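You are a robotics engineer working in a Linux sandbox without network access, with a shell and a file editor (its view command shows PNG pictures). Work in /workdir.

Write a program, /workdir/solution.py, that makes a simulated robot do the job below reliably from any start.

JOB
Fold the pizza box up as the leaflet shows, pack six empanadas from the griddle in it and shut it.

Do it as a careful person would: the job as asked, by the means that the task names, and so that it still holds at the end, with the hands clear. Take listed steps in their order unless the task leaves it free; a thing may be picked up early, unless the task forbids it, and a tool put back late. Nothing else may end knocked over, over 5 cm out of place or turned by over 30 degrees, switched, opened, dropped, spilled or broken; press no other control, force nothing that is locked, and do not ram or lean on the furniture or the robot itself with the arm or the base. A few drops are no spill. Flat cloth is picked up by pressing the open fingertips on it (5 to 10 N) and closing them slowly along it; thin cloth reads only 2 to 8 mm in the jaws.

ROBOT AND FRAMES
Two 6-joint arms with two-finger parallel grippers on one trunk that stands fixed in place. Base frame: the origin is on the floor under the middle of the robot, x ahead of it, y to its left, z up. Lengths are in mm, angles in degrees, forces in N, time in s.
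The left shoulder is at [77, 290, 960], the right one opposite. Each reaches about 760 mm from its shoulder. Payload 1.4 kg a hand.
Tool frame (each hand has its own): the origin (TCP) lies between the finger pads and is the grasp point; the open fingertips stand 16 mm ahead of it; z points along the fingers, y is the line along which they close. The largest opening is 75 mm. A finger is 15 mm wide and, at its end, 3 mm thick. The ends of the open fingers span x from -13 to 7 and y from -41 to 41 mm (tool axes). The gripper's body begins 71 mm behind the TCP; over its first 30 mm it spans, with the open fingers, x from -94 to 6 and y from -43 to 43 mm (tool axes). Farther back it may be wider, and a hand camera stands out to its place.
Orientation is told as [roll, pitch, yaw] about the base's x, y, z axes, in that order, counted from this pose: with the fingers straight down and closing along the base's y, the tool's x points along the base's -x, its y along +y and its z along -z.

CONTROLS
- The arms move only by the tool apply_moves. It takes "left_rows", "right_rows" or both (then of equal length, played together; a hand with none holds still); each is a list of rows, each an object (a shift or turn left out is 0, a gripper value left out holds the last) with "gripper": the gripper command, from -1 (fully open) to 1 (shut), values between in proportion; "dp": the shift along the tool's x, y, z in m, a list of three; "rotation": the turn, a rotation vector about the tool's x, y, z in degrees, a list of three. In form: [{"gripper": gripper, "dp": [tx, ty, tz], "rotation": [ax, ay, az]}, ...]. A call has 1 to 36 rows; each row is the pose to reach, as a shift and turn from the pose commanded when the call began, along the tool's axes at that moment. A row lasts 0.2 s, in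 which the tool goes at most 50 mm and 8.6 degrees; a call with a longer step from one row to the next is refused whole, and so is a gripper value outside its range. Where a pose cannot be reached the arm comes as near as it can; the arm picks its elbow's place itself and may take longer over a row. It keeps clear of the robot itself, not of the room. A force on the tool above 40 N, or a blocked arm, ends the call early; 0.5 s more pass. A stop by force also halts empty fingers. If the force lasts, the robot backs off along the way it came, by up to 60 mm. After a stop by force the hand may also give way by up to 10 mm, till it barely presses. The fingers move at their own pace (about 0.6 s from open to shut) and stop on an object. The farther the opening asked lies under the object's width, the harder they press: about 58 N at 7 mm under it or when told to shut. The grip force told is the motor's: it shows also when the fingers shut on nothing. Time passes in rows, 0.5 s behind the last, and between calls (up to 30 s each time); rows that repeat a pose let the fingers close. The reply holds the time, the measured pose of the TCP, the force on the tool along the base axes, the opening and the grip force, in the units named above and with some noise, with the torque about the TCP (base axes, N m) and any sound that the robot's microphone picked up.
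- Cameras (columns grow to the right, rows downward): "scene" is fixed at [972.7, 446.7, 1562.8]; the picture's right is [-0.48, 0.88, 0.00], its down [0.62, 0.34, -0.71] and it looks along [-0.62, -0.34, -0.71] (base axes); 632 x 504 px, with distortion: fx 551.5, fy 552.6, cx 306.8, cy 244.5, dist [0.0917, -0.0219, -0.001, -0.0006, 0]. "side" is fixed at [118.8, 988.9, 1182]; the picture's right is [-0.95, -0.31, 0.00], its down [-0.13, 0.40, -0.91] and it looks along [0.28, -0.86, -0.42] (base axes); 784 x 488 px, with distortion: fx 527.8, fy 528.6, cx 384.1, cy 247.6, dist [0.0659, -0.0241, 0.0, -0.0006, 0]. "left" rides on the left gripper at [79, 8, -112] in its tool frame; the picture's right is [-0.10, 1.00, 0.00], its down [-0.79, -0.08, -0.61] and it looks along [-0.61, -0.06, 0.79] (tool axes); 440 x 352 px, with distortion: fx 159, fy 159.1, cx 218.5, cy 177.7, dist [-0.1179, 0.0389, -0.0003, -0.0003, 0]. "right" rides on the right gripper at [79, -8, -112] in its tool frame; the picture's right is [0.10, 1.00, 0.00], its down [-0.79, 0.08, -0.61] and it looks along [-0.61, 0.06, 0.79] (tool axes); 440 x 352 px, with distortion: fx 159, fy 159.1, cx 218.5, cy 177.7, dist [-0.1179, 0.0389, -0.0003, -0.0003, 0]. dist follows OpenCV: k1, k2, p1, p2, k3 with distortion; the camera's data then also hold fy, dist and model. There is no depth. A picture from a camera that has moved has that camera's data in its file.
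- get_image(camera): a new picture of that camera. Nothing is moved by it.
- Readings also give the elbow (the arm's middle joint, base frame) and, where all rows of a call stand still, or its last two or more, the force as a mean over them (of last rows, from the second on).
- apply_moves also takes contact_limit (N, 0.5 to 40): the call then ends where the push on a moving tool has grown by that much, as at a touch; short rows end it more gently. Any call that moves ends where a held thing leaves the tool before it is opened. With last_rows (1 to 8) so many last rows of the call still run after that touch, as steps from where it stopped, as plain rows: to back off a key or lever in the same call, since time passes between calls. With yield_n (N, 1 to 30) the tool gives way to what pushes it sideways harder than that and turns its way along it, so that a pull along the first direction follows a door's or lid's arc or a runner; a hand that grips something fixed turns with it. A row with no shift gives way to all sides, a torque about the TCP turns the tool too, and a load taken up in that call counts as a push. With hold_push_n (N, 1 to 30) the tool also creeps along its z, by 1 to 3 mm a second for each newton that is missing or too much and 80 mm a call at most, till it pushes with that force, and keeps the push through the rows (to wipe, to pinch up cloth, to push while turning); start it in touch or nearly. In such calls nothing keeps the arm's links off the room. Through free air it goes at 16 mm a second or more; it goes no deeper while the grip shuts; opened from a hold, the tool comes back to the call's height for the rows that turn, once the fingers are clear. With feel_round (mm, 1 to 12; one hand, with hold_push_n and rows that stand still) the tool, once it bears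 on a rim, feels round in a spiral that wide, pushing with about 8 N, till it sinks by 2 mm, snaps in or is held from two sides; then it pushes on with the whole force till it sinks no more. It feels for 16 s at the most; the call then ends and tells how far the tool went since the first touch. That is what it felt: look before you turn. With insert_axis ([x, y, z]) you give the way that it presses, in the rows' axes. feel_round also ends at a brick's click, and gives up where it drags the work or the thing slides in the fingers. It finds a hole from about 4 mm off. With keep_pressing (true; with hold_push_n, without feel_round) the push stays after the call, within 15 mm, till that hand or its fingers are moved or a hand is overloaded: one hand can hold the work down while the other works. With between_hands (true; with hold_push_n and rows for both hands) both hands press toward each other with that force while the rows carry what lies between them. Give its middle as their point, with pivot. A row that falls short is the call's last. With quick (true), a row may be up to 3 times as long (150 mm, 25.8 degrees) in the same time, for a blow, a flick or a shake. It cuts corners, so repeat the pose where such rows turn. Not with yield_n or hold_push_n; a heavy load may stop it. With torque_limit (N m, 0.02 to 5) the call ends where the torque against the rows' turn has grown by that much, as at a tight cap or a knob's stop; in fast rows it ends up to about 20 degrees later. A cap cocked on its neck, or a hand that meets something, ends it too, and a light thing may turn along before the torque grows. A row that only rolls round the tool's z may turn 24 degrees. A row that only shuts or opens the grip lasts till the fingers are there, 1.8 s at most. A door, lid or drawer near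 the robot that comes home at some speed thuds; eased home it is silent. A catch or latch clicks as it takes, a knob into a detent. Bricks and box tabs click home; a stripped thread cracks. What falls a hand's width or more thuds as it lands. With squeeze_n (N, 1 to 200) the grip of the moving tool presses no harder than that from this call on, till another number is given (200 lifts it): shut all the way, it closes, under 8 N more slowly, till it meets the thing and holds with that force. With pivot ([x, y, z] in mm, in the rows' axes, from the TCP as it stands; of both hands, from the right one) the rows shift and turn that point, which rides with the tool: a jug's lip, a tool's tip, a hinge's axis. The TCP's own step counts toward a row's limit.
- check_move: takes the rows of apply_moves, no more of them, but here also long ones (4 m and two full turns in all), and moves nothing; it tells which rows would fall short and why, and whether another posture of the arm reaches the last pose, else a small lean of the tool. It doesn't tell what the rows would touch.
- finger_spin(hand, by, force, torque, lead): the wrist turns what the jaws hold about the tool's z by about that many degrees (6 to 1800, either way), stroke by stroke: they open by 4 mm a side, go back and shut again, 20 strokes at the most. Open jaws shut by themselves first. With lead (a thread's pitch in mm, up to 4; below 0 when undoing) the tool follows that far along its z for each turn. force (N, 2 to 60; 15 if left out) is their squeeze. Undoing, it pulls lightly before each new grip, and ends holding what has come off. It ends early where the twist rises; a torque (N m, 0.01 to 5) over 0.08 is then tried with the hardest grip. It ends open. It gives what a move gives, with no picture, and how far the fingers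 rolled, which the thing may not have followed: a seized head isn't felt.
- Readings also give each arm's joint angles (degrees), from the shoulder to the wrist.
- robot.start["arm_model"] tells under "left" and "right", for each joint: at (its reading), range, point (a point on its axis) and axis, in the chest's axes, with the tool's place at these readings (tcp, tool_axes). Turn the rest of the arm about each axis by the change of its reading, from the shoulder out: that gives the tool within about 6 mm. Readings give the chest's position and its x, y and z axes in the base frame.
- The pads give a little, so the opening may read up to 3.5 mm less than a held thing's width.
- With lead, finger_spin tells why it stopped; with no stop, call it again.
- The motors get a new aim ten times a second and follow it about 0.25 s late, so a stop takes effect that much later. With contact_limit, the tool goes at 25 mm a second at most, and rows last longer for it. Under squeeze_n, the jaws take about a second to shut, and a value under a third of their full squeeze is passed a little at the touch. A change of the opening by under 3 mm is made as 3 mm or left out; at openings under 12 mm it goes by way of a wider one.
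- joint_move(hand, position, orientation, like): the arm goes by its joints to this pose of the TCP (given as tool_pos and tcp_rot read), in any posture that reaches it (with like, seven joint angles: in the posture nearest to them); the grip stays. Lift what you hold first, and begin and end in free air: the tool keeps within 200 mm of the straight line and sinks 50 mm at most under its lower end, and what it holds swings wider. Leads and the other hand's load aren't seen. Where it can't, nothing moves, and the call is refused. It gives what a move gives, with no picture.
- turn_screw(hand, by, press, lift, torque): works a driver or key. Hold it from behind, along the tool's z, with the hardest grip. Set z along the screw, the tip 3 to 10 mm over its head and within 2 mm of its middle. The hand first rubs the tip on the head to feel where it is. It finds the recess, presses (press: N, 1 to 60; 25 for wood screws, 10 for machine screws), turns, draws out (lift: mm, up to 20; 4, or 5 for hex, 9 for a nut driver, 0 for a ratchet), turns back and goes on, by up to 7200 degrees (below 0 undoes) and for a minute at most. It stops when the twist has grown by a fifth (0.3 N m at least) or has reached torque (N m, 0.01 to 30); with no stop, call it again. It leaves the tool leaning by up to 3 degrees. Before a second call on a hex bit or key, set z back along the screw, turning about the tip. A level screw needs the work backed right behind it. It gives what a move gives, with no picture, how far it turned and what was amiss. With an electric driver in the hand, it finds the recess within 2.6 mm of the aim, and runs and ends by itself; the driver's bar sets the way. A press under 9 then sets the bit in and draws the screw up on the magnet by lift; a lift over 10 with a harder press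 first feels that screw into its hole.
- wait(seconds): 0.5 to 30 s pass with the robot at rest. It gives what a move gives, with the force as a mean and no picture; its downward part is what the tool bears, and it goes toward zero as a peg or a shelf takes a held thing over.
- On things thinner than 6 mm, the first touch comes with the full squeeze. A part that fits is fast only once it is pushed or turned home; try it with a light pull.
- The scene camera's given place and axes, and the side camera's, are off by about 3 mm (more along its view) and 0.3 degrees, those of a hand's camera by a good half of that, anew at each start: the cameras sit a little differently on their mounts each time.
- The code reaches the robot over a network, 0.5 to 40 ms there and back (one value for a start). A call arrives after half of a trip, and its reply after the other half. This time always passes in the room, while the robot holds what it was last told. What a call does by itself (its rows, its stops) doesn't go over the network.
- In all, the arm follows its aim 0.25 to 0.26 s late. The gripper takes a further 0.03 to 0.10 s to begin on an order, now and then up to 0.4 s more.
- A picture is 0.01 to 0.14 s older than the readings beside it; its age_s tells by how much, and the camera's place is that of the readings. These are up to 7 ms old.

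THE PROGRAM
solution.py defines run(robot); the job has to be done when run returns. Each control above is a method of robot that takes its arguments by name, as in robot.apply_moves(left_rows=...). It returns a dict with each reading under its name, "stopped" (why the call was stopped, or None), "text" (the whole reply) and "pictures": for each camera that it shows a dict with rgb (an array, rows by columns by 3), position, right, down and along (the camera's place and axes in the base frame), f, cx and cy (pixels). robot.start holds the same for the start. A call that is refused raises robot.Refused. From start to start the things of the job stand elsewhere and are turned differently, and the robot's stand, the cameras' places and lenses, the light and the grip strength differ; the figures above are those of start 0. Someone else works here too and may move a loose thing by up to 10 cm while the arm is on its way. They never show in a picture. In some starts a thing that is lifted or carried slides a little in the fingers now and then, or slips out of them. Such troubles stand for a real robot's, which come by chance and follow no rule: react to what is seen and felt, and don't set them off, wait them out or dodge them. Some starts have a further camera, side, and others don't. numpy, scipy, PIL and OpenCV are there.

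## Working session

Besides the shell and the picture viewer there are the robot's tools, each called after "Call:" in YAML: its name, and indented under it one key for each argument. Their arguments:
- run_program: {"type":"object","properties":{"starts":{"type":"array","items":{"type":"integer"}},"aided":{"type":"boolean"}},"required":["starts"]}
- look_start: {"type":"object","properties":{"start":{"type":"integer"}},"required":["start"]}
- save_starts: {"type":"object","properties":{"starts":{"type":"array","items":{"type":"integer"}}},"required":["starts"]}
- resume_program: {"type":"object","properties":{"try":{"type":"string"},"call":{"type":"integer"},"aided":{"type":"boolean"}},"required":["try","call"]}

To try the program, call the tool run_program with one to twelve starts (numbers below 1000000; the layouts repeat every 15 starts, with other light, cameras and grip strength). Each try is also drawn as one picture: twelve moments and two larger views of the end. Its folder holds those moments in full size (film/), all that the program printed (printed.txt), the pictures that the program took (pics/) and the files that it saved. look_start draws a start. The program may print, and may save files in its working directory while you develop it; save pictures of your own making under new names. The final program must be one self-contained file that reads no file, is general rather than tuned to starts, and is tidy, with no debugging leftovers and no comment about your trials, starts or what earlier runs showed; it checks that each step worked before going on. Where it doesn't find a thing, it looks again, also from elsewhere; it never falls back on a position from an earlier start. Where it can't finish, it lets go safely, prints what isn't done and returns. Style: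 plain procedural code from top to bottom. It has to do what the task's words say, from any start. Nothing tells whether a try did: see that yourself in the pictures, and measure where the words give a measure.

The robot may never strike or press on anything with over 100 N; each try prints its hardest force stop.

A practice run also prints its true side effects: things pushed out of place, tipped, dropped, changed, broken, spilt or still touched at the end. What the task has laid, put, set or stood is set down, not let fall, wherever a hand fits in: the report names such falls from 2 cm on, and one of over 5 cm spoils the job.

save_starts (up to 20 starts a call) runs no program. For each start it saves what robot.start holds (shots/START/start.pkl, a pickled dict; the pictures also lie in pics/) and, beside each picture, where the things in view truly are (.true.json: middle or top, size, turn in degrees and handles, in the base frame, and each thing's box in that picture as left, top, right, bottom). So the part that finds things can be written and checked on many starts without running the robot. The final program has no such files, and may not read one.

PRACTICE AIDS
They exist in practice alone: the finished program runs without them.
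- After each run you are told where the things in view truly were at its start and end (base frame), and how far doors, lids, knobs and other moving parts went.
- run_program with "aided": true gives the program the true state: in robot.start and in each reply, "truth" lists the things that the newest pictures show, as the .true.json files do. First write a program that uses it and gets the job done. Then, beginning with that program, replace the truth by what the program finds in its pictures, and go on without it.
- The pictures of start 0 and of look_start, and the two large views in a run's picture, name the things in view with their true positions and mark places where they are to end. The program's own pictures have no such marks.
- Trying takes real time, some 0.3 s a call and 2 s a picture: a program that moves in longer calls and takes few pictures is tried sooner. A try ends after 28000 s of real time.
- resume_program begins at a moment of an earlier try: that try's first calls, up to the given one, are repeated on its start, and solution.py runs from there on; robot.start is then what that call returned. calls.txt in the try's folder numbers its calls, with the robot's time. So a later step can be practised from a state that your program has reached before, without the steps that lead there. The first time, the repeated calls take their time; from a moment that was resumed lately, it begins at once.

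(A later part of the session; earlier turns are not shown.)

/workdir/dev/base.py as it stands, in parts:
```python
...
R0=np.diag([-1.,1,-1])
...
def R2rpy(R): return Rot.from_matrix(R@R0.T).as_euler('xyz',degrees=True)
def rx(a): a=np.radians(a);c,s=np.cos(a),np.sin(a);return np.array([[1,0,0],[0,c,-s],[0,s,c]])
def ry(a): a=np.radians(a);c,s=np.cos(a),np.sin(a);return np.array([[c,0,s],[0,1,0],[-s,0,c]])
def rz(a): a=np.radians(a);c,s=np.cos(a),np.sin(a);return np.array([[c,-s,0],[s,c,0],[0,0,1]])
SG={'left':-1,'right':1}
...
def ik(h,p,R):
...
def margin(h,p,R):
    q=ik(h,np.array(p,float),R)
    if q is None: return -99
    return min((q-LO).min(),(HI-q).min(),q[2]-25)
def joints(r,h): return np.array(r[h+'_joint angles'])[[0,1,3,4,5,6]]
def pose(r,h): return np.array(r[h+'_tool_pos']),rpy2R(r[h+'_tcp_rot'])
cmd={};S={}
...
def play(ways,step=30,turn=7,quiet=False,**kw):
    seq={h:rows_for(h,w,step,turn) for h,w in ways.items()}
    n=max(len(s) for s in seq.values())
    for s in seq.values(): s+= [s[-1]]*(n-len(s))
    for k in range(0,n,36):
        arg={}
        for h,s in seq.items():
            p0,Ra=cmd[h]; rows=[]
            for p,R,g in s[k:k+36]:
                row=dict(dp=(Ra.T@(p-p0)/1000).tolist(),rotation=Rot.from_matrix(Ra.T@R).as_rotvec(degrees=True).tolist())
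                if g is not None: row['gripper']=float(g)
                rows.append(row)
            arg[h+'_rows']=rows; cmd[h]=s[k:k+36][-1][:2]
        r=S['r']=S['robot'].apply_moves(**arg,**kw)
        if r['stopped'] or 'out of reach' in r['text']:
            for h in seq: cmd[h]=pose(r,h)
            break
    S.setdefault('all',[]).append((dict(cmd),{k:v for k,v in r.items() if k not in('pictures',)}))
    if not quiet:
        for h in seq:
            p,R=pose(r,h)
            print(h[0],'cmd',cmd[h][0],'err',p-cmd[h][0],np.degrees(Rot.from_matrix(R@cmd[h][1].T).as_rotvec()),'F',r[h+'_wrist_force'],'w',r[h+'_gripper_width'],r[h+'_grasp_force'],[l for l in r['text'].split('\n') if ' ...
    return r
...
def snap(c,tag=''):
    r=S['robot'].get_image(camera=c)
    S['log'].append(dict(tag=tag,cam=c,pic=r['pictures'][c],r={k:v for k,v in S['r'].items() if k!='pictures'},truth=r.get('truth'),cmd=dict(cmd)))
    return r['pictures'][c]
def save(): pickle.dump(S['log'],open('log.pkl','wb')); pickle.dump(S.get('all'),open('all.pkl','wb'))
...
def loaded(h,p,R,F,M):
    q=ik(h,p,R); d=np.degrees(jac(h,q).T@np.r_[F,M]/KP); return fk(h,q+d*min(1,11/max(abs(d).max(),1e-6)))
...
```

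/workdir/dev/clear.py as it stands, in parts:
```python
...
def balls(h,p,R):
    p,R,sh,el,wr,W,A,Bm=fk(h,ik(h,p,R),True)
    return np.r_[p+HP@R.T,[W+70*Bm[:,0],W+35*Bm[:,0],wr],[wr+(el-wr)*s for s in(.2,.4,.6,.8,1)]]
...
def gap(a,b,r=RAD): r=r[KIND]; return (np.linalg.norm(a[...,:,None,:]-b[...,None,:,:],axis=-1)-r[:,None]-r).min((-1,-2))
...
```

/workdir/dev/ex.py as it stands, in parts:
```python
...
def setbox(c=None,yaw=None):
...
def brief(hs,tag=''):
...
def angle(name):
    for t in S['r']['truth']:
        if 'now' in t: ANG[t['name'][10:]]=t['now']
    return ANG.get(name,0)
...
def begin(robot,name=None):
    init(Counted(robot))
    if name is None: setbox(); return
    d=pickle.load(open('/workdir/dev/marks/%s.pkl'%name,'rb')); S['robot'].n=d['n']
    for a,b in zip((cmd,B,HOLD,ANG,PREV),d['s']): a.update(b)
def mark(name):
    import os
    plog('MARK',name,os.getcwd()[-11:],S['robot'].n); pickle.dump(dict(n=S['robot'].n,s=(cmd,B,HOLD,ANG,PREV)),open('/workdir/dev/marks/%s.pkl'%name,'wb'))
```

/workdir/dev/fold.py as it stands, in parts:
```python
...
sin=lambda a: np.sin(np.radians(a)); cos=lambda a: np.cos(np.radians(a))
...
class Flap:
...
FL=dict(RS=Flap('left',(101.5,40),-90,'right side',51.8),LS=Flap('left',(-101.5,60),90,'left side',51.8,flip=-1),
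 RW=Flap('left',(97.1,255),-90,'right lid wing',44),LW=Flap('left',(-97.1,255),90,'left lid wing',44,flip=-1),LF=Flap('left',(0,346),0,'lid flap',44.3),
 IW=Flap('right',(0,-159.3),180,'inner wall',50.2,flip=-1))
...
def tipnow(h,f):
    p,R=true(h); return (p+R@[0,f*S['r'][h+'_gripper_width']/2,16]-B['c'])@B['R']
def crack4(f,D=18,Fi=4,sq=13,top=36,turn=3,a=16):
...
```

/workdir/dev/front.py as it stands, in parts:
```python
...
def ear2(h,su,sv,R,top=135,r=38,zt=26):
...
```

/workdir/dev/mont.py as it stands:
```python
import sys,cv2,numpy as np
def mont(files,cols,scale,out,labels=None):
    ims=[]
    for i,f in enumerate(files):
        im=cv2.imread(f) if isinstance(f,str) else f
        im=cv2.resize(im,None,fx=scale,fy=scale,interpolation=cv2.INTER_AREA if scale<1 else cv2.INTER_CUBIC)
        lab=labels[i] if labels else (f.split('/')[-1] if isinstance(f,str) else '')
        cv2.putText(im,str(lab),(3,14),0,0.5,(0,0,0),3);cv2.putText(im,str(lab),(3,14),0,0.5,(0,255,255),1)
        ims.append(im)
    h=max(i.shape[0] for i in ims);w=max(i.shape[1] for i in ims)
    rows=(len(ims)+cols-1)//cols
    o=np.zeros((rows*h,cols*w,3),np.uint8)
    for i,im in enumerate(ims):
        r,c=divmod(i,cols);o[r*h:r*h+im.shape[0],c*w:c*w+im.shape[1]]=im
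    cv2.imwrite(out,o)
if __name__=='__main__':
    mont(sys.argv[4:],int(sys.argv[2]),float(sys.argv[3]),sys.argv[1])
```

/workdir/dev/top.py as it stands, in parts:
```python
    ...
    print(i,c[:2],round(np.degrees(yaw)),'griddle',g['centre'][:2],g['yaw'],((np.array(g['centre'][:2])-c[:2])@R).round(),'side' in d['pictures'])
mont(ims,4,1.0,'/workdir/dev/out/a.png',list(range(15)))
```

Call:
resume_program:
  try: "040_start6"
  call: 67
  aided: true

```text
start 6: the program ran to its end; ended at 130 s after 18 calls; force stops 0; side effects: wj box is still touched; wj box back is still touched; picture: runs/041_start6/film.png
truly, at the start (base frame, mm): pizza box middle [408.0, 156.0, 741.0], turned 8.0 degrees; empanada middle [358.0, -203.0, 757.0], turned -6.0 degrees; pizza box inside top [408.0, 158.0, 743.0], turned 8.0 degrees; empanada middle [460.0, -205.0, 757.0], turned 5.0 degrees; empanada middle [359.0, -125.0, 757.0], turned 3.0 degrees; empanada middle [563.0, -207.0, 757.0], turned -3.0 degrees; empanada middle [462.0, -127.0, 757.0], turned -4.0 degrees; empanada middle [565.0, -129.0, 757.0], turned 4.0 degrees; pizza box left side middle [283.0, 138.0, 741.0], turned to 0.0 degrees (shut 90.0, open 0.0); pizza box left front ear middle [301.0, 12.0, 741.0], turned to -0.0 degrees (shut 90.0, open 0.0); pizza box front wall middle [427.0, 30.0, 741.0], turned to -0.0 degrees (shut 90.0, open 0.0); pizza box wall top middle [431.0, 2.0, 741.0], turned to -0.0 degrees (shut 90.0, open 0.0); pizza box inner wall middle [435.0, -27.0, 741.0], turned to 0.0 degrees (shut 90.0, open 0.0); pizza box left back ear middle [265.0, 263.0, 741.0], turned to 0.0 degrees (shut 90.0, open 0.0); pizza box back wall middle [390.0, 282.0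, 741.0], turned to -0.0 degrees (shut 90.0, open 0.0); griddle middle [461.0, -168.0, 745.0], turned -91.0 degrees
truly, at the end (base frame, mm): pizza box middle [396.0, 204.0, 741.0], turned 5.0 degrees; empanada middle [358.0, -203.0, 757.0], turned -6.0 degrees; pizza box inside top [396.0, 206.0, 743.0], turned 5.0 degrees; empanada middle [460.0, -205.0, 757.0], turned 5.0 degrees; empanada middle [359.0, -125.0, 757.0], turned 3.0 degrees; empanada middle [563.0, -207.0, 757.0], turned -3.0 degrees; empanada middle [462.0, -127.0, 757.0], turned -4.0 degrees; empanada middle [565.0, -129.0, 757.0], turned 4.0 degrees; pizza box back wall middle [384.0, 331.0, 741.0], turned to 0.0 degrees (shut 90.0, open 0.0); pizza box left back ear middle [296.0, 302.0, 777.0], turned to 71.9 degrees (shut 90.0, open 0.0); pizza box right back ear middle [473.0, 322.0, 775.0], turned to 65.9 degrees (shut 90.0, open 0.0); pizza box left side middle [282.0, 194.0, 764.0], turned to 59.5 degrees (shut 90.0, open 0.0); pizza box right side middle [507.0, 214.0, 765.0], turned to 66.9 degrees (shut 90.0, open 0.0); pizza box lid middle [373.0, 452.0, 741.0], turned to -0.0 degrees (shut 90.0, open 0.0); pizza box front wall middle [408.0, 77.0, 742.0], turned to 0.0 degrees (shut 90.0, open 0.0); griddle middle [461.0, -168.0, 745.0], turned -91.0 degrees
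truly, parts that move: pizza box left side turns from 90 (shut) to 0 (open) degrees: 0 at the start, 0 to 80 on the way, 59.5 at the end; pizza box left front ear turns from 90 (shut) to 0 (open) degrees: -0 at the start, -0 to 0.1 on the way, 0.1 at the end; pizza box front wall turns from 90 (shut) to 0 (open) degrees: -0 at the start, -0 to 0.9 on the way, 0 at the end; pizza box wall top turns from 90 (shut) to 0 (open) degrees: -0 at the start, -0 to -0 on the way, 0 at the end; pizza box inner wall turns from 90 (shut) to 0 (open) degrees: 0 at the start, 0 to 0 on the way, -0 at the end; pizza box left back ear turns from 90 (shut) to 0 (open) degrees: 0 at the start, -1.6 to 142.3 on the way, 71.9 at the end; pizza box back wall turns from 90 (shut) to 0 (open) degrees: -0 at the start, -1.1 to 0.3 on the way, 0 at the end; pizza box left lid wing turns from 90 (shut) to 0 (open) degrees: 0 at the start, 0 to 0 on the way, 0 at the end
```

```bash
cd /workdir; ./lg 50 200
```

```text
/workdir/runs/041_start6/
place [-6.6 55.2  0. ] -7.055186061096684
placed: box=399,188,741/6/0
place [-4.6 22.6  0. ] -6.215635899702656
placed: box=397,200,742/6/0
place [-4.  10.4  0. ] -5.6544208226407005
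placed: box=396,204,742/5/0
MARK pl /041_start6 83
hold left (0, 60) 12
held: l [-20  24   2][-6 97  2] F[  2   1 -22] w74/0.2 box=396,204,741/5/0
===== right front ear 66.9
MARGIN right [ 146. -136.   90.] [ 32.2  78.   13.8  69.2  57.9 -59.5]
```

```bash
cd /workdir/dev; cat > t.py <<'EOF'
from base import *
import clear
c=np.array([395,208,740.])
def ori(psi,roll=0,pitch=0): return rz(psi)@rx(roll)@ry(pitch)@R0
def leanR(h,tip,t,psi):
    d=c+tip-[60,-300*SG[h],0]; az=np.degrees(np.arctan2(d[1],d[0])); return rz(az)@ry(-t)@rz(psi-az)@R0
def P(tip,R): return c+tip-R@[0,0,16]
for su in(1,-1):
  path=[np.array(p,float)*[su,1,1] for p in([140,-136,90],[140,-136,26],[100,-135,30],[72,-100,40],[88,-66,36])]
  for psi in(-90,-45,0,45,90):
    for t in(0,10,20):
      RL=leanR('left',path[2],t,psi); m=min(margin('left',P(p,RL),RL) for p in path)
      if m<12: continue
      best=[]
      for hv in(-190,-135):
       b=[]
       for hu in(-60,0,60):
        for tr in(10,20,30):
          for pr in(0,45,90):
            tip=np.array([hu,hv,6.]); RR=leanR('right',tip,tr,pr)
            if margin('right',P(tip,RR),RR)<12: continue
            br=clear.balls('right',P(tip,RR),RR)
            b.append((round(min(clear.gap(clear.balls('left',P(p,RL),RL),br) for p in path)),hu,tr,pr))
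       best.append(max(b))
      print(su,psi,t,round(m),best); break
EOF
python3 t.py
```

```text
1 -90 10 19 [(47, -60, 30, 90), (33, -60, 30, 90)]
1 -45 20 35 [(52, -60, 30, 90), (31, -60, 30, 90)]
1 0 20 36 [(35, -60, 30, 0), (-17, -60, 30, 0)]
1 45 10 22 [(24, -60, 30, 90), (32, -60, 30, 90)]
-1 -90 0 40 [(21, 60, 10, 45), (-10, 60, 20, 45)]
-1 -45 0 40 [(6, 60, 10, 45), (-17, 60, 20, 45)]
-1 0 0 41 [(7, 60, 30, 0), (-19, 60, 20, 45)]
-1 45 0 32 [(44, 60, 20, 45), (8, 60, 30, 45)]
```

```bash
cd /workdir; cat >> dev/front.py <<'EOF'
def leanR(h,tip,t,psi):
    d=B['c']+B['R']@np.array(tip,float)-[60,-300*SG[h],0]; az=np.degrees(np.arctan2(d[1],d[0])-np.arctan2(B['R'][1,0],B['R'][0,0])); return rz(az)@ry(-t)@rz(psi-az)@R0
def hold2(h,uv,t,psi,F=20,w=0):
    R=leanR(h,[*uv,3],t,psi); z=3+6*abs(R[2,0])+(w/2+1)*abs(R[2,1]); HOLD[h]=(uv,R,z,w)
    mv(h,([*uv,90],R,w),squeeze_n=200); mv(h,([*uv,z+12],R,w),([*uv,z],R,w,0,None,F*Z),step=15,tag='held')
def letgo2(h,up=90):
    uv,R,z,w=HOLD.pop(h); mv(h,([*uv,z],R,w),([*uv,up],R,w),step=20)
EOF
cat > solution.py <<'EOF'
import sys; sys.path.insert(0,'/workdir/dev')
from front import *
def run(robot):
    begin(robot,'pl'); h='left'
    try:
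        mv(h,([60,20,120],ori(-60),0))
        hold2('right',(-60,-185),25,90,F=14)
        ear2(h,1,-1,leanR(h,[100,-135,30],15,-70))
        letgo2('right'); mv('right',([-100,-400,200],ori(60),75)); mark('rfe')
        mv(h,([0,-120,110],FL['IW'].O(0),75))
        crack4(FL['IW'],top=48); mark('iw')
        mv(h,([0,40,120],ori(0),75))
        hold2(h,(20,50),15,0,w=75)
        ear2('right',-1,-1,leanR('right',[-100,-120,30],25,90)); mark('fe')
    except Far: pass
    save()
EOF
```

```text
(no output)
```

Call:
resume_program:
  try: "041_start6"
  call: 83
  aided: true

```text
start 6: the program ran to its end; ended at 134 s after 3 calls; force stops 0; side effects: wj box inner is still touched; picture: runs/042_start6/film.png
truly, at the start (base frame, mm): pizza box middle [408.0, 156.0, 741.0], turned 8.0 degrees; empanada middle [358.0, -203.0, 757.0], turned -6.0 degrees; pizza box inside top [408.0, 158.0, 743.0], turned 8.0 degrees; empanada middle [460.0, -205.0, 757.0], turned 5.0 degrees; empanada middle [359.0, -125.0, 757.0], turned 3.0 degrees; empanada middle [563.0, -207.0, 757.0], turned -3.0 degrees; empanada middle [462.0, -127.0, 757.0], turned -4.0 degrees; empanada middle [565.0, -129.0, 757.0], turned 4.0 degrees; pizza box left side middle [283.0, 138.0, 741.0], turned to 0.0 degrees (shut 90.0, open 0.0); pizza box left front ear middle [301.0, 12.0, 741.0], turned to -0.0 degrees (shut 90.0, open 0.0); pizza box front wall middle [427.0, 30.0, 741.0], turned to -0.0 degrees (shut 90.0, open 0.0); pizza box wall top middle [431.0, 2.0, 741.0], turned to -0.0 degrees (shut 90.0, open 0.0); pizza box inner wall middle [435.0, -27.0, 741.0], turned to 0.0 degrees (shut 90.0, open 0.0); pizza box left back ear middle [265.0, 263.0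, 741.0], turned to 0.0 degrees (shut 90.0, open 0.0); pizza box back wall middle [390.0, 282.0, 741.0], turned to -0.0 degrees (shut 90.0, open 0.0); griddle middle [461.0, -168.0, 745.0], turned -91.0 degrees
truly, at the end (base frame, mm): pizza box middle [396.0, 204.0, 742.0], turned 5.0 degrees; empanada middle [358.0, -203.0, 757.0], turned -6.0 degrees; pizza box inside top [396.0, 206.0, 743.0], turned 5.0 degrees; empanada middle [460.0, -205.0, 757.0], turned 5.0 degrees; empanada middle [359.0, -125.0, 757.0], turned 3.0 degrees; empanada middle [563.0, -207.0, 757.0], turned -3.0 degrees; empanada middle [462.0, -127.0, 757.0], turned -4.0 degrees; empanada middle [565.0, -129.0, 757.0], turned 4.0 degrees; pizza box inner wall middle [413.0, 20.0, 741.0], turned to 0.0 degrees (shut 90.0, open 0.0); pizza box left front ear middle [294.0, 67.0, 763.0], turned to 0.1 degrees (shut 90.0, open 0.0); pizza box wall top middle [410.0, 49.0, 742.0], turned to -0.0 degrees (shut 90.0, open 0.0); pizza box front wall middle [408.0, 77.0, 742.0], turned to -0.0 degrees (shut 90.0, open 0.0); pizza box right side middle [507.0, 214.0, 765.0], turned to 66.9 degrees (shut 90.0, open 0.0); pizza box right back ear middle [473.0, 321.0, 775.0], turned to 65.9 degrees (shut 90.0, open 0.0); pizza box back wall middle [384.0, 331.0, 742.0], turned to -0.0 degrees (shut 90.0, open 0.0); pizza box right front ear middle [519.0, 87.0, 765.0], turned to -0.0 degrees (shut 90.0, open 0.0)
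truly, parts that move: pizza box left side turns from 90 (shut) to 0 (open) degrees: 0 at the start, 0 to 59.5 on the way, 59.5 at the end; pizza box left front ear turns from 90 (shut) to 0 (open) degrees: -0 at the start, -0 to 0.1 on the way, 0.1 at the end; pizza box front wall turns from 90 (shut) to 0 (open) degrees: -0 at the start, -0 to -0 on the way, -0 at the end; pizza box wall top turns from 90 (shut) to 0 (open) degrees: -0 at the start, -0 to -0 on the way, -0 at the end; pizza box inner wall turns from 90 (shut) to 0 (open) degrees: 0 at the start, 0 to 0 on the way, 0 at the end; pizza box left back ear turns from 90 (shut) to 0 (open) degrees: 0 at the start, 0 to 72.3 on the way, 71.9 at the end; pizza box back wall turns from 90 (shut) to 0 (open) degrees: -0 at the start, -0 to 0.3 on the way, -0 at the end; pizza box left lid wing turns from 90 (shut) to 0 (open) degrees: 0 at the start, 0 to 0 on the way, 0 at the end
```

```bash
cd /workdir; ./lg 50 200
```

```text
/workdir/runs/042_start6/
held: r [ -69 -193    4] F[  0   2 -18] w0/41.1 
===== right front ear 66.9
MARGIN left [ 151. -136.   90.] [ 26.2  75.7  13.8  77.9  90.6 -38.1]
```

```bash
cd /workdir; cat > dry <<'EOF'
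#!/usr/bin/env python3
import sys,os,pickle; sys.path[:0]=['/workdir','/workdir/dev']; os.chdir('/workdir/dev/out')
import numpy as np, ex, base, clear
from base import *
class Mock:
    Refused=RuntimeError
    def __init__(s): s.start=pickle.load(open('/workdir/shots/6/start.pkl','rb')); s.start['truth']=[]; s.w={'left':75,'right':75}; s.P=None
    def rep(s):
        if s.P is None: s.P=dict(cmd)
        r=dict(stopped=None,text='',clock=0,truth=[],pictures={c:None for c in('left','right','scene','side')})
        for h,(p,R) in s.P.items(): r.update({h+'_tool_pos':p,h+'_tcp_rot':R2rpy(R),h+'_gripper_width':s.w[h],h+'_grasp_force':0})
        return r
    def apply_moves(s,**k):
        if s.P is None: s.P=dict(C0)
        P0=dict(s.P); n=max(len(k.get(h+'_rows',[])) for h in P0); g=999; sh=999
        for i in range(n):
            for h in P0:
                if h+'_rows' in k:
                    r=k[h+'_rows'][i]; p,R=P0[h]; s.P[h]=(p+R@r['dp']*1000,R@Rot.from_rotvec(r['rotation'],degrees=True).as_matrix())
                    if 'gripper' in r: s.w[h]=37.5*(1-r['gripper'])
                    if margin(h,*s.P[h])<0: print('row margin',h,ik(h,*s.P[h]))
            b=[clear.balls(h,*s.P[h]) for h in P0]; g=min(g,clear.gap(*b)); sh=min(sh,*map(clear.shelf,b))
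        if g<25 or sh<15: print('gap %.0f shelf %.0f'%(g,sh),[(s.P[h][0]).round() for h in P0])
        return s.rep()
    def get_image(s,**k): return s.rep()
    def wait(s,**k): return s.rep()
b0=ex.begin; C0={}
def begin(r,n=None): b0(r,n); C0.update(cmd)
ex.begin=begin; ex.mark=lambda n:None; base.save=ex.save=lambda:None
pl=ex.plog
def plog(*a):
    if a[0]=='MARGIN': print(*a)
    pl(*a)
ex.plog=plog; ex.Far.__init__=lambda s:None
import solution; solution.run(Mock()); print('dry end:',open('log.txt').read().split('\n')[-2][:100])
EOF
chmod +x dry; sed -i 's/leanR(h,\[100,-135,30\],15,-70)/leanR(h,[100,-135,30],24,-70)/' solution.py; ./dry
```

```text
(no output)
```

```bash
cd /workdir; sed -i 's/^class Mock:/from builtins import print\nclass Mock:/' dry; ./dry
```

```text
gap 20 shelf 49 [array([497.,  80., 857.]), array([348.,  17., 845.])]
gap 21 shelf 132 [array([497.,  80., 857.]), array([ 334., -201.,  952.])]
MARGIN left [ -14. -138.  -77.] [  8.   99.   90.2 -93.9  14.1  87.8]
dry end: MARGIN left [ -14. -138.  -77.] [  8.   99.   90.2 -93.9  14.1  87.8]
```

```bash
cd /workdir; python3 - <<'EOF'
s=open('dry').read()
s=s.replace("import solution;","""def ld(h,p,R,F,M):
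    if margin(h,*loaded(h,p,R,F,M))<0: print('loaded margin',h,p,ik(h,*loaded(h,p,R,F,M)))
    return p,R
ex.loaded=ld
import solution;""")
open('dry','w').write(s)
EOF
./dry
```

```text
gap 20 shelf 67 [array([497.,  80., 857.]), array([348.,  17., 845.])]
gap 21 shelf 132 [array([497.,  80., 857.]), array([ 334., -201.,  952.])]
MARGIN left [   0. -176.    2.] [ 13.   82.7 101.  -89.6  19.   88.8]
dry end: MARGIN left [   0. -176.    2.] [ 13.   82.7 101.  -89.6  19.   88.8]
```

```bash
cd /workdir; sed -i "s/s.w\[h\]=37.5\*(1-r\['gripper'\])/s.w[h]=67 if r['gripper']==1 and s.w[h]>60 and s.P[h][0][2]<790 else 37.5*(1-r['gripper'])/" dry; sed -i "s/ear2(h,1,-1,leanR(h,\[100,-135,30\],24,-70))/ear2(h,1,-1,leanR(h,[100,-135,30],24,-70)); mv(h,([80,40,120],ori(-30),0))/" solution.py; ./dry
```

```text
dry end: nobox
```

Call:
resume_program:
  try: "041_start6"
  call: 83
  aided: true

```text
start 6: the program ran to its end; ended at 183 s after 33 calls; force stops 0; side effects: wj box is still touched; picture: runs/043_start6/film.png
truly, at the start (base frame, mm): pizza box middle [408.0, 156.0, 741.0], turned 8.0 degrees; empanada middle [358.0, -203.0, 757.0], turned -6.0 degrees; pizza box inside top [408.0, 158.0, 743.0], turned 8.0 degrees; empanada middle [460.0, -205.0, 757.0], turned 5.0 degrees; empanada middle [359.0, -125.0, 757.0], turned 3.0 degrees; empanada middle [563.0, -207.0, 757.0], turned -3.0 degrees; empanada middle [462.0, -127.0, 757.0], turned -4.0 degrees; empanada middle [565.0, -129.0, 757.0], turned 4.0 degrees; pizza box left side middle [283.0, 138.0, 741.0], turned to 0.0 degrees (shut 90.0, open 0.0); pizza box left front ear middle [301.0, 12.0, 741.0], turned to -0.0 degrees (shut 90.0, open 0.0); pizza box front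 wall middle [427.0, 30.0, 741.0], turned to -0.0 degrees (shut 90.0, open 0.0); pizza box wall top middle [431.0, 2.0, 741.0], turned to -0.0 degrees (shut 90.0, open 0.0); pizza box inner wall middle [435.0, -27.0, 741.0], turned to 0.0 degrees (shut 90.0, open 0.0); pizza box left back ear middle [265.0, 263.0, 741.0], turned to 0.0 degrees (shut 90.0, open 0.0); pizza box back wall middle [390.0, 282.0, 741.0], turned to -0.0 degrees (shut 90.0, open 0.0); griddle middle [461.0, -168.0, 745.0], turned -91.0 degrees
truly, at the end (base frame, mm): pizza box middle [402.0, 212.0, 741.0], turned 4.0 degrees; empanada middle [358.0, -203.0, 757.0], turned -6.0 degrees; pizza box inside top [402.0, 213.0, 743.0], turned 4.0 degrees; empanada middle [460.0, -205.0, 757.0], turned 5.0 degrees; empanada middle [359.0, -125.0, 757.0], turned 3.0 degrees; empanada middle [563.0, -207.0, 757.0], turned -3.0 degrees; empanada middle [462.0, -127.0, 757.0], turned -4.0 degrees; empanada middle [565.0, -129.0, 757.0], turned 4.0 degrees; pizza box back wall middle [393.0, 338.0, 741.0], turned to 0.0 degrees (shut 90.0, open 0.0); pizza box left front ear middle [322.0, 100.0, 777.0], turned to 75.3 degrees (shut 90.0, open 0.0); pizza box right back ear middle [482.0, 327.0, 775.0], turned to 65.8 degrees (shut 90.0, open 0.0); pizza box left back ear middle [306.0, 312.0, 777.0], turned to 71.8 degrees (shut 90.0, open 0.0); pizza box right side middle [514.0, 220.0, 765.0], turned to 66.3 degrees (shut 90.0, open 0.0); pizza box left side middle [289.0, 203.0, 764.0], turned to 63.1 degrees (shut 90.0, open 0.0); pizza box wall top middle [413.0, 56.0, 742.0], turned to 0.3 degrees (shut 90.0, open 0.0); pizza box front wall middle [411.0, 85.0, 742.0], turned to -0.0 degrees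 (shut 90.0, open 0.0)
truly, parts that move: pizza box left side turns from 90 (shut) to 0 (open) degrees: 0 at the start, 0 to 82.3 on the way, 63.1 at the end; pizza box left front ear turns from 90 (shut) to 0 (open) degrees: -0 at the start, -0 to 145.4 on the way, 75.3 at the end; pizza box front wall turns from 90 (shut) to 0 (open) degrees: -0 at the start, -0 to -0 on the way, -0 at the end; pizza box wall top turns from 90 (shut) to 0 (open) degrees: -0 at the start, -0 to 0.3 on the way, 0.3 at the end; pizza box inner wall turns from 90 (shut) to 0 (open) degrees: 0 at the start, 0 to 0 on the way, 0 at the end; pizza box left back ear turns from 90 (shut) to 0 (open) degrees: 0 at the start, 0 to 71.9 on the way, 71.8 at the end; pizza box back wall turns from 90 (shut) to 0 (open) degrees: -0 at the start, -0.1 to -0 on the way, 0 at the end; pizza box right back ear turns from 90 (shut) to 0 (open) degrees: 65.9 at the start, 65.8 to 65.9 on the way, 65.8 at the end
```

```bash
cd /workdir; ./lg 50 200
```

```text
/workdir/runs/043_start6/
held: r [ -69 -193    4] F[  0   2 -18] w0/41.1 
===== right front ear 66.9
in: l [ 156 -137   29] F[ 1 -1 -1] w0/45.1 
half: l [  91 -128   38] F[-4  2  1] w0/44.5 GAP39 RFE=51 RS=86
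top: l [ 89 -76  38] F[-3  3  0] w0/44.2 RFE=138 RS=66
rest: RFE=71 RS=64
MARK rfe /043_start6 97
--- crack4 inner wall 18 4 13 48 3 16
land: l [   1 -215   -1][   1 -140    2] F[ 8 -8 -6] w75/0.0 box=397,205,742/5/0
close: l [   2 -207   -2][   2 -138    1] F[  5   0 -20] w69/12.0 box=397,204,742/5/0
crack: l [   3 -165   17][   2 -141    2] F[ -2   2 -17] w28/0.1 box=402,209,742/4/0 RFE=65 RS=66
rest: box=402,211,742/4/0
MARK iw /043_start6 105
held: l [ 4 17  4][ 5 91  2] F[  4   0 -21] w74/0.1 box=402,211,741/4/0
===== left front ear 59.5
in: r [-142 -135   28] F[-1 -2 -2] w0/44.7 
half: r [ -97 -135   39] F[4 7 0] w0/44.6 box=402,211,742/4/0 LFE=23 LS=82
top: r [-90 -81  39] F[ 4  9 -2] w0/45.4 box=402,211,741/4/0 LFE=145 LS=70
rest: box=402,212,741/4/0 LFE=75 LS=63
MARK fe /043_start6 116
```

```bash
cd /workdir; cat >> dev/front.py <<'EOF'
def crack5(f,D=18,Fi=4,sq=13,top=36,turn=3,a=16,t0=None,stage=99):
    h,O,o,L=f.h,f.O,f.o,f.L; t0=angle(f.name) if t0 is None else t0; plog('--- crack5',f.name,D,Fi,sq,top,turn,a,t0)
    x0=L*cos(t0); w=min(75,a+x0+7); r0=-np.degrees(3/w); P=f.P(x0+7-w,3)
    mv(h,(P+[0,0,67],O(0),w,-o),squeeze_n=sq)
    mv(h,(P+[0,0,10],O(r0),w,-o),(P,O(r0),w,-o,None,3*Z,3*Z),step=12,tag='land')
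    P=tipnow(h,-o)
    mv(h,(P,O(r0),w,-o,None,D*Z,3*Z-2*f.d),(P,O(r0),w-7,-o,1,D*Z,3*Z-Fi*f.d),tag='close')
    w=S['r'][h+'_gripper_width']; P=tipnow(h,-o); a=w-x0; way=[]
    for t in np.arange(turn,top+1,turn)*1.0:
        dx,dz=a+L*cos(max(t,t0)),L*sin(t)
        way.append((P,O(r0+np.degrees(np.arctan2(dz,dx))),np.hypot(dx,dz),-o,1,D*Z,-Fi*f.d))
    for i in range(0,len(way),stage):
        mv(h,*way[i:i+stage],turn=8.5,tag='crack')
        if stage<99: snap(h); wait(.5,'')
    R=way[-1][1]
    mv(h,(P,R,75,-o,None,5*Z),(P-8*f.d+[0,0,6],O(15),75,-o),(P-8*f.d+[0,0,67],O(0),75,-o),turn=8); snap(h); wait(.5,'rest'); setbox()
FL['IW']=Flap('left',(-22,-156),180,'inner wall',53.5,flip=-1)
EOF
cat > solution.py <<'EOF'
import sys; sys.path.insert(0,'/workdir/dev')
from front import *
def run(robot):
    begin(robot,'fe'); h='left'
    try:
        mv('right',([-100,-400,200],ori(60),75)); letgo2(h)
        mv(h,([0,-120,110],FL['IW'].O(0),75))
        crack5(FL['IW'],top=48,stage=4); mark('iw')
    except Far: pass
    save()
EOF
./dry
```

```text
dry end: nobox
```

Call:
resume_program:
  try: "043_start6"
  call: 116
  aided: true

```text
start 6: the program ran to its end; ended at 208 s after 21 calls; force stops 0; side effects: none; picture: runs/044_start6/film.png
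truly, at the start (base frame, mm): pizza box middle [408.0, 156.0, 741.0], turned 8.0 degrees; empanada middle [358.0, -203.0, 757.0], turned -6.0 degrees; pizza box inside top [408.0, 158.0, 743.0], turned 8.0 degrees; empanada middle [460.0, -205.0, 757.0], turned 5.0 degrees; empanada middle [359.0, -125.0, 757.0], turned 3.0 degrees; empanada middle [563.0, -207.0, 757.0], turned -3.0 degrees; empanada middle [462.0, -127.0, 757.0], turned -4.0 degrees; empanada middle [565.0, -129.0, 757.0], turned 4.0 degrees; pizza box left side middle [283.0, 138.0, 741.0], turned to 0.0 degrees (shut 90.0, open 0.0); pizza box left front ear middle [301.0, 12.0, 741.0], turned to -0.0 degrees (shut 90.0, open 0.0); pizza box front wall middle [427.0, 30.0, 741.0], turned to -0.0 degrees (shut 90.0, open 0.0); pizza box wall top middle [431.0, 2.0, 741.0], turned to -0.0 degrees (shut 90.0, open 0.0); pizza box inner wall middle [435.0, -27.0, 741.0], turned to 0.0 degrees (shut 90.0, open 0.0); pizza box left back ear middle [265.0, 263.0, 741.0], turned to 0.0 degrees (shut 90.0, open 0.0); pizza box back wall middle [390.0, 282.0, 741.0], turned to -0.0 degrees (shut 90.0, open 0.0); griddle middle [461.0, -168.0, 745.0], turned -91.0 degrees
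truly, at the end (base frame, mm): pizza box middle [403.0, 220.0, 742.0], turned 4.0 degrees; empanada middle [358.0, -203.0, 757.0], turned -6.0 degrees; pizza box inside top [403.0, 222.0, 743.0], turned 4.0 degrees; empanada middle [460.0, -205.0, 757.0], turned 5.0 degrees; empanada middle [359.0, -125.0, 757.0], turned 3.0 degrees; empanada middle [563.0, -207.0, 757.0], turned -3.0 degrees; empanada middle [462.0, -127.0, 757.0], turned -4.0 degrees; empanada middle [565.0, -129.0, 757.0], turned 4.0 degrees; pizza box inner wall middle [417.0, 36.0, 745.0], turned to 0.3 degrees (shut 90.0, open 0.0); pizza box wall top middle [414.0, 64.0, 742.0], turned to 5.2 degrees (shut 90.0, open 0.0); pizza box front wall middle [412.0, 93.0, 742.0], turned to -0.0 degrees (shut 90.0, open 0.0); pizza box left front ear middle [323.0, 108.0, 777.0], turned to 75.0 degrees (shut 90.0, open 0.0); pizza box right front ear middle [498.0, 116.0, 776.0], turned to 65.3 degrees (shut 90.0, open 0.0); pizza box left side middle [290.0, 212.0, 764.0], turned to 63.1 degrees (shut 90.0, open 0.0); pizza box right side middle [515.0, 228.0, 765.0], turned to 66.3 degrees (shut 90.0, open 0.0); griddle middle [461.0, -168.0, 745.0], turned -91.0 degrees
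truly, parts that move: pizza box left side turns from 90 (shut) to 0 (open) degrees: 0 at the start, 0 to 82.3 on the way, 63.1 at the end; pizza box left front ear turns from 90 (shut) to 0 (open) degrees: -0 at the start, -0 to 145.4 on the way, 75 at the end; pizza box front wall turns from 90 (shut) to 0 (open) degrees: -0 at the start, -0.1 to -0 on the way, -0 at the end; pizza box wall top turns from 90 (shut) to 0 (open) degrees: -0 at the start, -0 to 20.1 on the way, 5.2 at the end; pizza box inner wall turns from 90 (shut) to 0 (open) degrees: 0 at the start, 0 to 14.2 on the way, 0.3 at the end; pizza box left back ear turns from 90 (shut) to 0 (open) degrees: 0 at the start, 0 to 71.9 on the way, 71.8 at the end; pizza box back wall turns from 90 (shut) to 0 (open) degrees: -0 at the start, -0.1 to -0 on the way, -0 at the end; pizza box right back ear turns from 90 (shut) to 0 (open) degrees: 65.9 at the start, 65.8 to 65.9 on the way, 65.8 at the end
```

```bash
cd /workdir; ./lg 50 200; d=$(ls -d runs/*/ | tail -1); python3 dev/mont.py dev/out/a.png 3 1.0 $d/pics/*_left.png
```

```text
/workdir/runs/044_start6/
--- crack5 inner wall 18 4 13 48 3 16 0.0
land: l [ -22 -214   -1][ -22 -140    3] F[-1  0 -6] w75/0.0 box=403,212,742/4/0
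close: l [ -20 -208   -2][ -21 -138    1] F[ -1   4 -20] w70/16.4 box=403,210,742/4/0
crack: l [ -20 -207   10][ -20 -137    2] F[  1   3 -18] w70/13.2 IW=6 WT=6
: 
crack: l [ -21 -203   20][ -21 -138    2] F[  4   3 -19] w68/11.3 IW=12 WT=12
: 
crack: l [ -21 -197   28][ -21 -140    2] F[ -3   6 -18] w62/8.4 box=403,212,742/4/0 IW=14 WT=20
: 
crack: l [ -20 -182   29][ -20 -142    2] F[ -3   5 -16] w48/0.0 box=403,214,742/4/0 WT=5 IW=0
: box=403,213,742/4/0
rest: box=403,220,742/4/0
MARK iw /044_start6 137
```

View /workdir/dev/out/a.png

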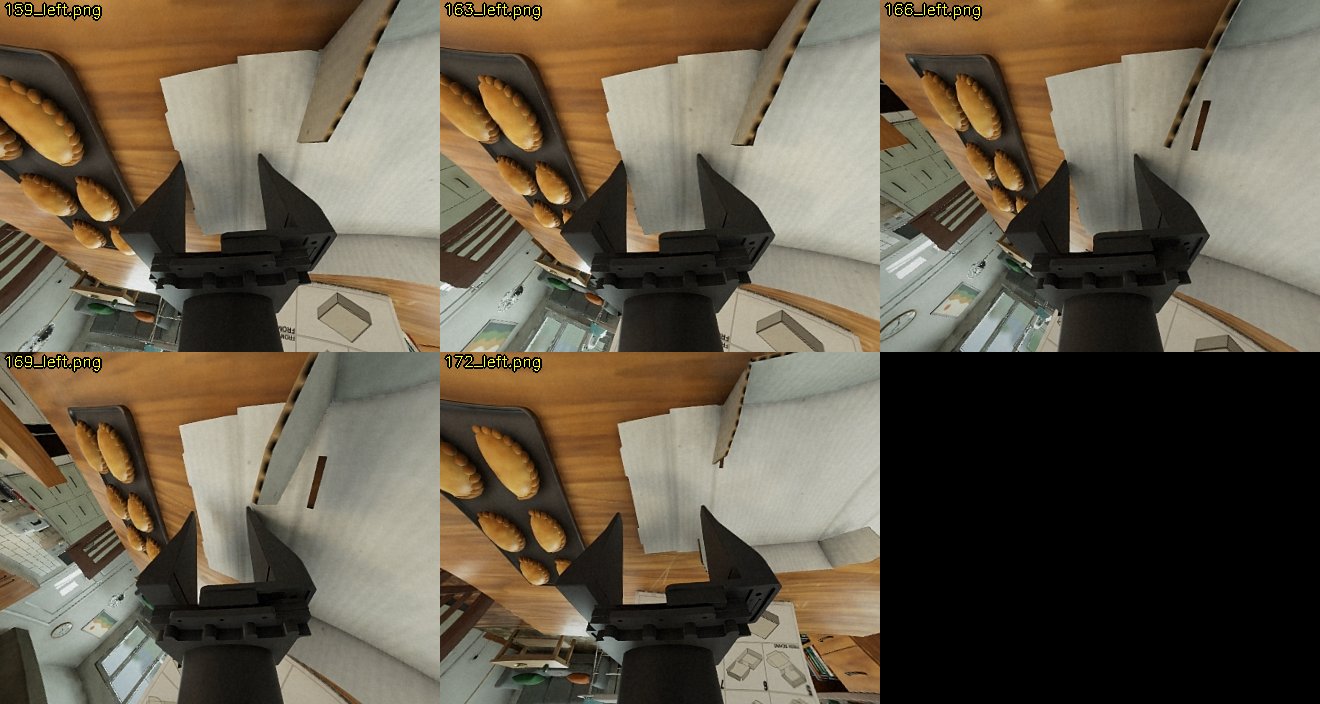

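```bash
cd /workdir; cat >> dev/front.py <<'EOF'
LAG={}
def track(h,ws,tag=None,gain=.8,cap=9,reset=False,**kw):
    "move through waypoints (tip,R,w,f[,g]) adding the joint lag seen so far"
    if reset or h not in LAG: LAG[h]=np.zeros(6)
    way=[]
    for w in ws:
        a,A,g=W(h,*w); q=ik(h,a,A); way.append((*fk(h,q+LAG[h]),g))
    r=play({h:way},quiet=True,**kw); brief([h],tag); chk(r)
    d=LAG[h]+gain*(q-ik(h,*pose(r,h))); LAG[h]=d*min(1,cap/max(abs(d).max(),1e-6))
def FP(x,z,u): return np.array([u,-101.5+x,z])
def plough(u=-10,lam=35,p=-15):
    h='right'; R=ori(0,lam,p); z0=1.7+6*sin(-p)*cos(lam); plog('--- plough')
    mv(h,(FP(-120,70,u),R,75,-1)); mv(h,(FP(-120,12,u),R,75,-1),(FP(-120,z0,u),R,75,-1,None,3*Z),step=12,tag='land')
    mv(h,(FP(-104,z0,u),R,75,-1,None,3*Z+[0,5,0]),step=5,tag='push'); snap(h)
    mv(h,(FP(-90,18,u),R,75,-1,None,[0,5,1]),step=6,tag='up1'); snap(h)
    mv(h,(FP(-66,40,u),R,75,-1,None,[0,4,1]),(FP(-42,56,u),R,75,-1,None,[0,3,1]),step=10,tag='up2'); snap(h)
    mv(h,(FP(-90,30,u),R,75,-1),(FP(-135,40,u),R,75,-1),(FP(-150,80,u),R,75,-1),step=20); snap(h); wait(.5,'rest')
def chain(t1,phi,r):
    a=np.array([-cos(t1),sin(t1)])*51.2+[0,1.5]; b=a+6.6*np.array([-cos(t1+phi/2),sin(t1+phi/2)])
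    t=t1+phi; return b+r*np.array([-cos(t),sin(t)])-1.5*np.array([sin(t),cos(t)])
def roll(u=-10,p=-25):
    h='right'; plog('--- roll'); O=lambda l: ori(0,l,p)
    mv(h,(FP(-135,60,u),O(45),0,1),squeeze_n=30); mv(h,(FP(-125,18,u),O(45),0,1),(FP(-85,20,u),O(45),0,1),tag='in',step=15)
    track(h,[(FP(-55,50,u),O(50),0,1)],'a',reset=True,step=10)
    track(h,[(FP(-25,75,u),O(55),25,1)],'b',step=10); snap(h)
    track(h,[(FP(0,82,u),O(55),45,1)],'c',step=10); snap(h)
    for phi,r,zl in((45,32,40),(65,31,38),(85,30,36),(105,30,32),(125,30,28),(145,30,24),(160,30,22)):
        U=chain(90,phi,r); d=U-[-2,zl]; track(h,[(FP(*U,u),O(np.degrees(np.arctan2(d[1],d[0]))),np.linalg.norm(d),1)],'phi%d'%phi,step=8,turn=5); snap(h)
    snap('side'); mark('roll')
    track(h,[(FP(8,20,u),O(0),10,1,1)]*5,'shut',squeeze_n=60); snap(h); snap('side')
    track(h,[(FP(20,20,u),O(0),40,1)]*3,'open'); mv(h,(FP(20,100,u),O(0),40,1)); snap(h); snap('side'); wait(.5,'rest')
EOF
cat > solution.py <<'EOF'
import sys; sys.path.insert(0,'/workdir/dev')
from front import *
def run(robot):
    begin(robot,'iw'); h='left'
    try:
        mv(h,([0,40,120],ori(0),75))
        hold2(h,(10,55),12,0,w=75)
        plough(); mark('plough')
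        roll(p=-32)
    except Far: pass
    save()
EOF
./dry
```

```text
dry end: rest: 
```

Call:
resume_program:
  try: "044_start6"
  call: 137
  aided: true

```text
start 6: the program ran to its end; ended at 245 s after 34 calls; force stops 0; side effects: wj box inner is still touched; picture: runs/045_start6/film.png
truly, at the start (base frame, mm): pizza box middle [408.0, 156.0, 741.0], turned 8.0 degrees; empanada middle [358.0, -203.0, 757.0], turned -6.0 degrees; pizza box inside top [408.0, 158.0, 743.0], turned 8.0 degrees; empanada middle [460.0, -205.0, 757.0], turned 5.0 degrees; empanada middle [359.0, -125.0, 757.0], turned 3.0 degrees; empanada middle [563.0, -207.0, 757.0], turned -3.0 degrees; empanada middle [462.0, -127.0, 757.0], turned -4.0 degrees; empanada middle [565.0, -129.0, 757.0], turned 4.0 degrees; pizza box left side middle [283.0, 138.0, 741.0], turned to 0.0 degrees (shut 90.0, open 0.0); pizza box left front ear middle [301.0, 12.0, 741.0], turned to -0.0 degrees (shut 90.0, open 0.0); pizza box front wall middle [427.0, 30.0, 741.0], turned to -0.0 degrees (shut 90.0, open 0.0); pizza box wall top middle [431.0, 2.0, 741.0], turned to -0.0 degrees (shut 90.0, open 0.0); pizza box inner wall middle [435.0, -27.0, 741.0], turned to 0.0 degrees (shut 90.0, open 0.0); pizza box left back ear middle [265.0, 263.0, 741.0], turned to 0.0 degrees (shut 90.0, open 0.0); pizza box back wall middle [390.0, 282.0, 741.0], turned to -0.0 degrees (shut 90.0, open 0.0); griddle middle [461.0, -168.0, 745.0], turned -91.0 degrees
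truly, at the end (base frame, mm): pizza box middle [406.0, 228.0, 741.0], turned 4.0 degrees; empanada middle [358.0, -203.0, 757.0], turned -6.0 degrees; pizza box inside top [406.0, 230.0, 743.0], turned 4.0 degrees; empanada middle [460.0, -205.0, 757.0], turned 5.0 degrees; empanada middle [359.0, -125.0, 757.0], turned 3.0 degrees; empanada middle [563.0, -207.0, 757.0], turned -3.0 degrees; empanada middle [462.0, -127.0, 757.0], turned -4.0 degrees; empanada middle [565.0, -129.0, 757.0], turned 4.0 degrees; pizza box wall top middle [411.0, 156.0, 787.0], turned to 26.7 degrees (shut 90.0, open 0.0); pizza box inner wall middle [410.0, 181.0, 799.0], turned to 8.0 degrees (shut 90.0, open 0.0); pizza box front wall middle [413.0, 140.0, 764.0], turned to 120.9 degrees (shut 90.0, open 0.0); pizza box back wall middle [396.0, 355.0, 741.0], turned to 0.0 degrees (shut 90.0, open 0.0); pizza box left front ear middle [301.0, 148.0, 769.0], turned to 154.7 degrees (shut 90.0, open 0.0); pizza box left back ear middle [298.0, 327.0, 779.0], turned to 71.6 degrees (shut 90.0, open 0.0); pizza box left side middle [287.0, 219.0, 760.0], turned to 45.8 degrees (shut 90.0, open 0.0); pizza box right back ear middle [498.0, 345.0, 778.0], turned to 65.6 degrees (shut 90.0, open 0.0)
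truly, parts that move: pizza box left side turns from 90 (shut) to 0 (open) degrees: 0 at the start, 0 to 63.1 on the way, 45.8 at the end; pizza box left front ear turns from 90 (shut) to 0 (open) degrees: -0 at the start, -0 to 154.7 on the way, 154.7 at the end; pizza box front wall turns from 90 (shut) to 0 (open) degrees: -0 at the start, -0.1 to 120.9 on the way, 120.9 at the end; pizza box wall top turns from 90 (shut) to 0 (open) degrees: -0 at the start, -0 to 33.2 on the way, 26.7 at the end; pizza box inner wall turns from 90 (shut) to 0 (open) degrees: 0 at the start, 0 to 14.2 on the way, 8 at the end; pizza box left back ear turns from 90 (shut) to 0 (open) degrees: 0 at the start, 0 to 71.8 on the way, 71.6 at the end; pizza box back wall turns from 90 (shut) to 0 (open) degrees: -0 at the start, -0 to -0 on the way, 0 at the end; pizza box right back ear turns from 90 (shut) to 0 (open) degrees: 65.8 at the start, 65.6 to 65.8 on the way, 65.6 at the end
```

```bash
cd /workdir; ./lg 50 200; d=$(ls -d runs/*/ | tail -1); python3 dev/mont.py dev/out/a.png 4 0.8 $d/pics/*_right.png
```

```text
/workdir/runs/045_start6/
held: l [-4 20  3][-4 95  2] F[  4   1 -20] w75/0.1 box=403,220,741/4/0
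--- plough
land: r [ -14 -225    5][ -13 -164   47] F[ 6  3 -6] w75/0.3 
push: r [ -14 -204    5][ -14 -143   49] F[ 2  6 -5] w75/0.0 IW=1 WT=6
up1: r [ -11 -189   17][ -11 -128   60] F[-3  4  3] w75/0.1 IW=7 WT=13 FW=6
up2: r [  -9 -152   55][ -9 -89  97] F[ 7 10  1] w75/0.0 box=403,221,741/4/0 WT=16 FW=38
rest: IW=3 WT=8 FW=15
MARK plough /045_start6 151
--- roll
in: r [  -7 -194   20] F[ 2  4 -3] w0/30.0 
a: r [  -9 -166   41] F[-1  2  1] w0/30.0 IW=7 WT=14 FW=30
b: r [ -10 -150   47][  -9 -135   67] F[2 4 0] w25/0.1 IW=6 WT=13 FW=60 RFE=74
c: r [  -7 -120   59][ -8 -96  97] F[ 2  5 -3] w45/0.1 FW=87 LFE=90 RFE=89
phi45: r [ -9 -99  48][-10 -74  91] F[ 3  6 -4] w50/0.1 IW=8 WT=15 FW=98 LFE=109 RFE=109
phi65: r [ -8 -92  49][ -9 -61  85] F[ 0  3 -2] w47/1.3 WT=20 IW=11 FW=105 LFE=128 RFE=130
phi85: r [ -8 -88  50][ -9 -54  78] F[ 2  3 -3] w44/0.8 WT=23 IW=13 FW=109 LFE=138 RFE=140
phi105: r [ -6 -89  51][ -7 -53  72] F[ 6  5 -6] w41/1.6 WT=28 IW=14 FW=111 LFE=142 RFE=144
phi125: r [ -5 -85  51][ -6 -51  65] F[  6   4 -10] w36/1.4 WT=31 FW=114 LFE=152 LS=54
phi145: r [ -4 -82  49][ -5 -56  58] F[ 10   8 -13] w28/1.6 WT=33 FW=117 LFE=155 LS=50
phi160: r [  2 -71  55][  2 -52  62] F[0 0 0] w20/0.5 box=406,228,741/4/0 WT=27 IW=8 FW=121 LS=46 stopped in row 4 (right hand): the arm was blocked (hand on something outside); the commanded pose is 
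```

```bash
cd /workdir; cat >> dev/front.py <<'EOF'
def push(t1,phi,r,k=5.):
    U=chain(t1,phi,r); Hm=np.array([-cos(t1),sin(t1)])*53+[0,1.5]; M=lambda t,t0: k*max(0,min(t-t0,.424*t+7))
    A=np.array([[U[1]-1.5,-U[0]],[U[1]-Hm[1],Hm[0]-U[0]]]); F=np.linalg.solve(A,[M(t1,15)*(1+.15*(t1>70)),M(phi/2,5)])
    return U,np.array([0,*F])
def roll(u=-10,p=-32,r=33):
    h='right'; plog('--- roll'); O=lambda l: ori(0,l,p)
    mv(h,(FP(-130,60,u),O(45),0,1),squeeze_n=60); mv(h,(FP(-120,24,u),O(45),0,1),(FP(*chain(16,12,r),u)+[0,-8,0],O(45),0,1),tag='in',step=15)
    def way(t1,phi,l,w):
        U,F=push(t1,phi,r)
        if np.linalg.norm(F)>7: F*=7/np.linalg.norm(F)
        return (FP(*U,u)+[0,-1.5,1.5+4*sin(-p)*(t1+phi>120)],O(l),w,1,None,F)
    mv(h,way(25,22,45,0),way(35,32,45,0),way(48,42,45,0),tag='a',step=8); snap(h)
    mv(h,way(60,52,45,20),way(70,62,40,40),tag='b',step=8); snap(h)
    mv(h,way(78,75,35,52),tag='c',step=6); snap(h)
    mv(h,way(84,90,28,52),tag='d',step=6); snap(h)
    mv(h,way(88,105,22,48),tag='e',step=6); snap(h); snap('side'); mark('roll')
    for phi,l,D,Fv in((120,15,7,2),(135,10,8,3),(150,5,7,3),(165,0,5,3)):
        U=chain(90,phi,r); w=(U[0]+2)/cos(l)
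        mv(h,(FP(*U,u),O(l),w,1,None,D*Z,[0,Fv,0]),tag='phi%d'%phi,step=4,turn=3); snap(h)
    snap('side')
    mv(h,*[(FP(8,20,u),O(0),10,1,1,3*Z,[0,2,0])]*5,tag='shut'); snap(h); snap('side')
    mv(h,*[(FP(20,20,u),O(0),40,1)]*3,tag='open'); mv(h,(FP(20,100,u),O(0),40,1)); snap(h); snap('side'); wait(.5,'rest')
EOF
cat > solution.py <<'EOF'
import sys; sys.path.insert(0,'/workdir/dev')
from front import *
def run(robot):
    begin(robot,'plough'); h='left'
    try:
        for a in((25,22),(35,32),(48,42),(60,52),(70,62),(78,75),(84,90),(88,105)): plog(a,*push(*a,33))
        roll(p=-32)
    except Far: pass
    save()
EOF
./dry; head -8 dev/out/log.txt
```

```text
dry end: rest: 
(25, 22) [-75.3  50.1] [ 0.   1.4 -0.2]
(35, 32) [-60.4  65.8] [ 0.   1.7 -0.2]
(48, 42) [-38.1  78.7] [ 0.   2.2 -0.8]
(60, 52) [-15.1  83.6] [ 0.   2.2 -1. ]
(70, 62) [ 4.7 81.6] [ 0.   2.2 -1.5]
(78, 75) [20.9 73.9] [ 0.   2.6 -1.9]
(84, 90) [31.5 62.5] [ 0.   2.5 -3. ]
(88, 105) [35.8 50.9] [ 0.   2.2 -4.1]
```

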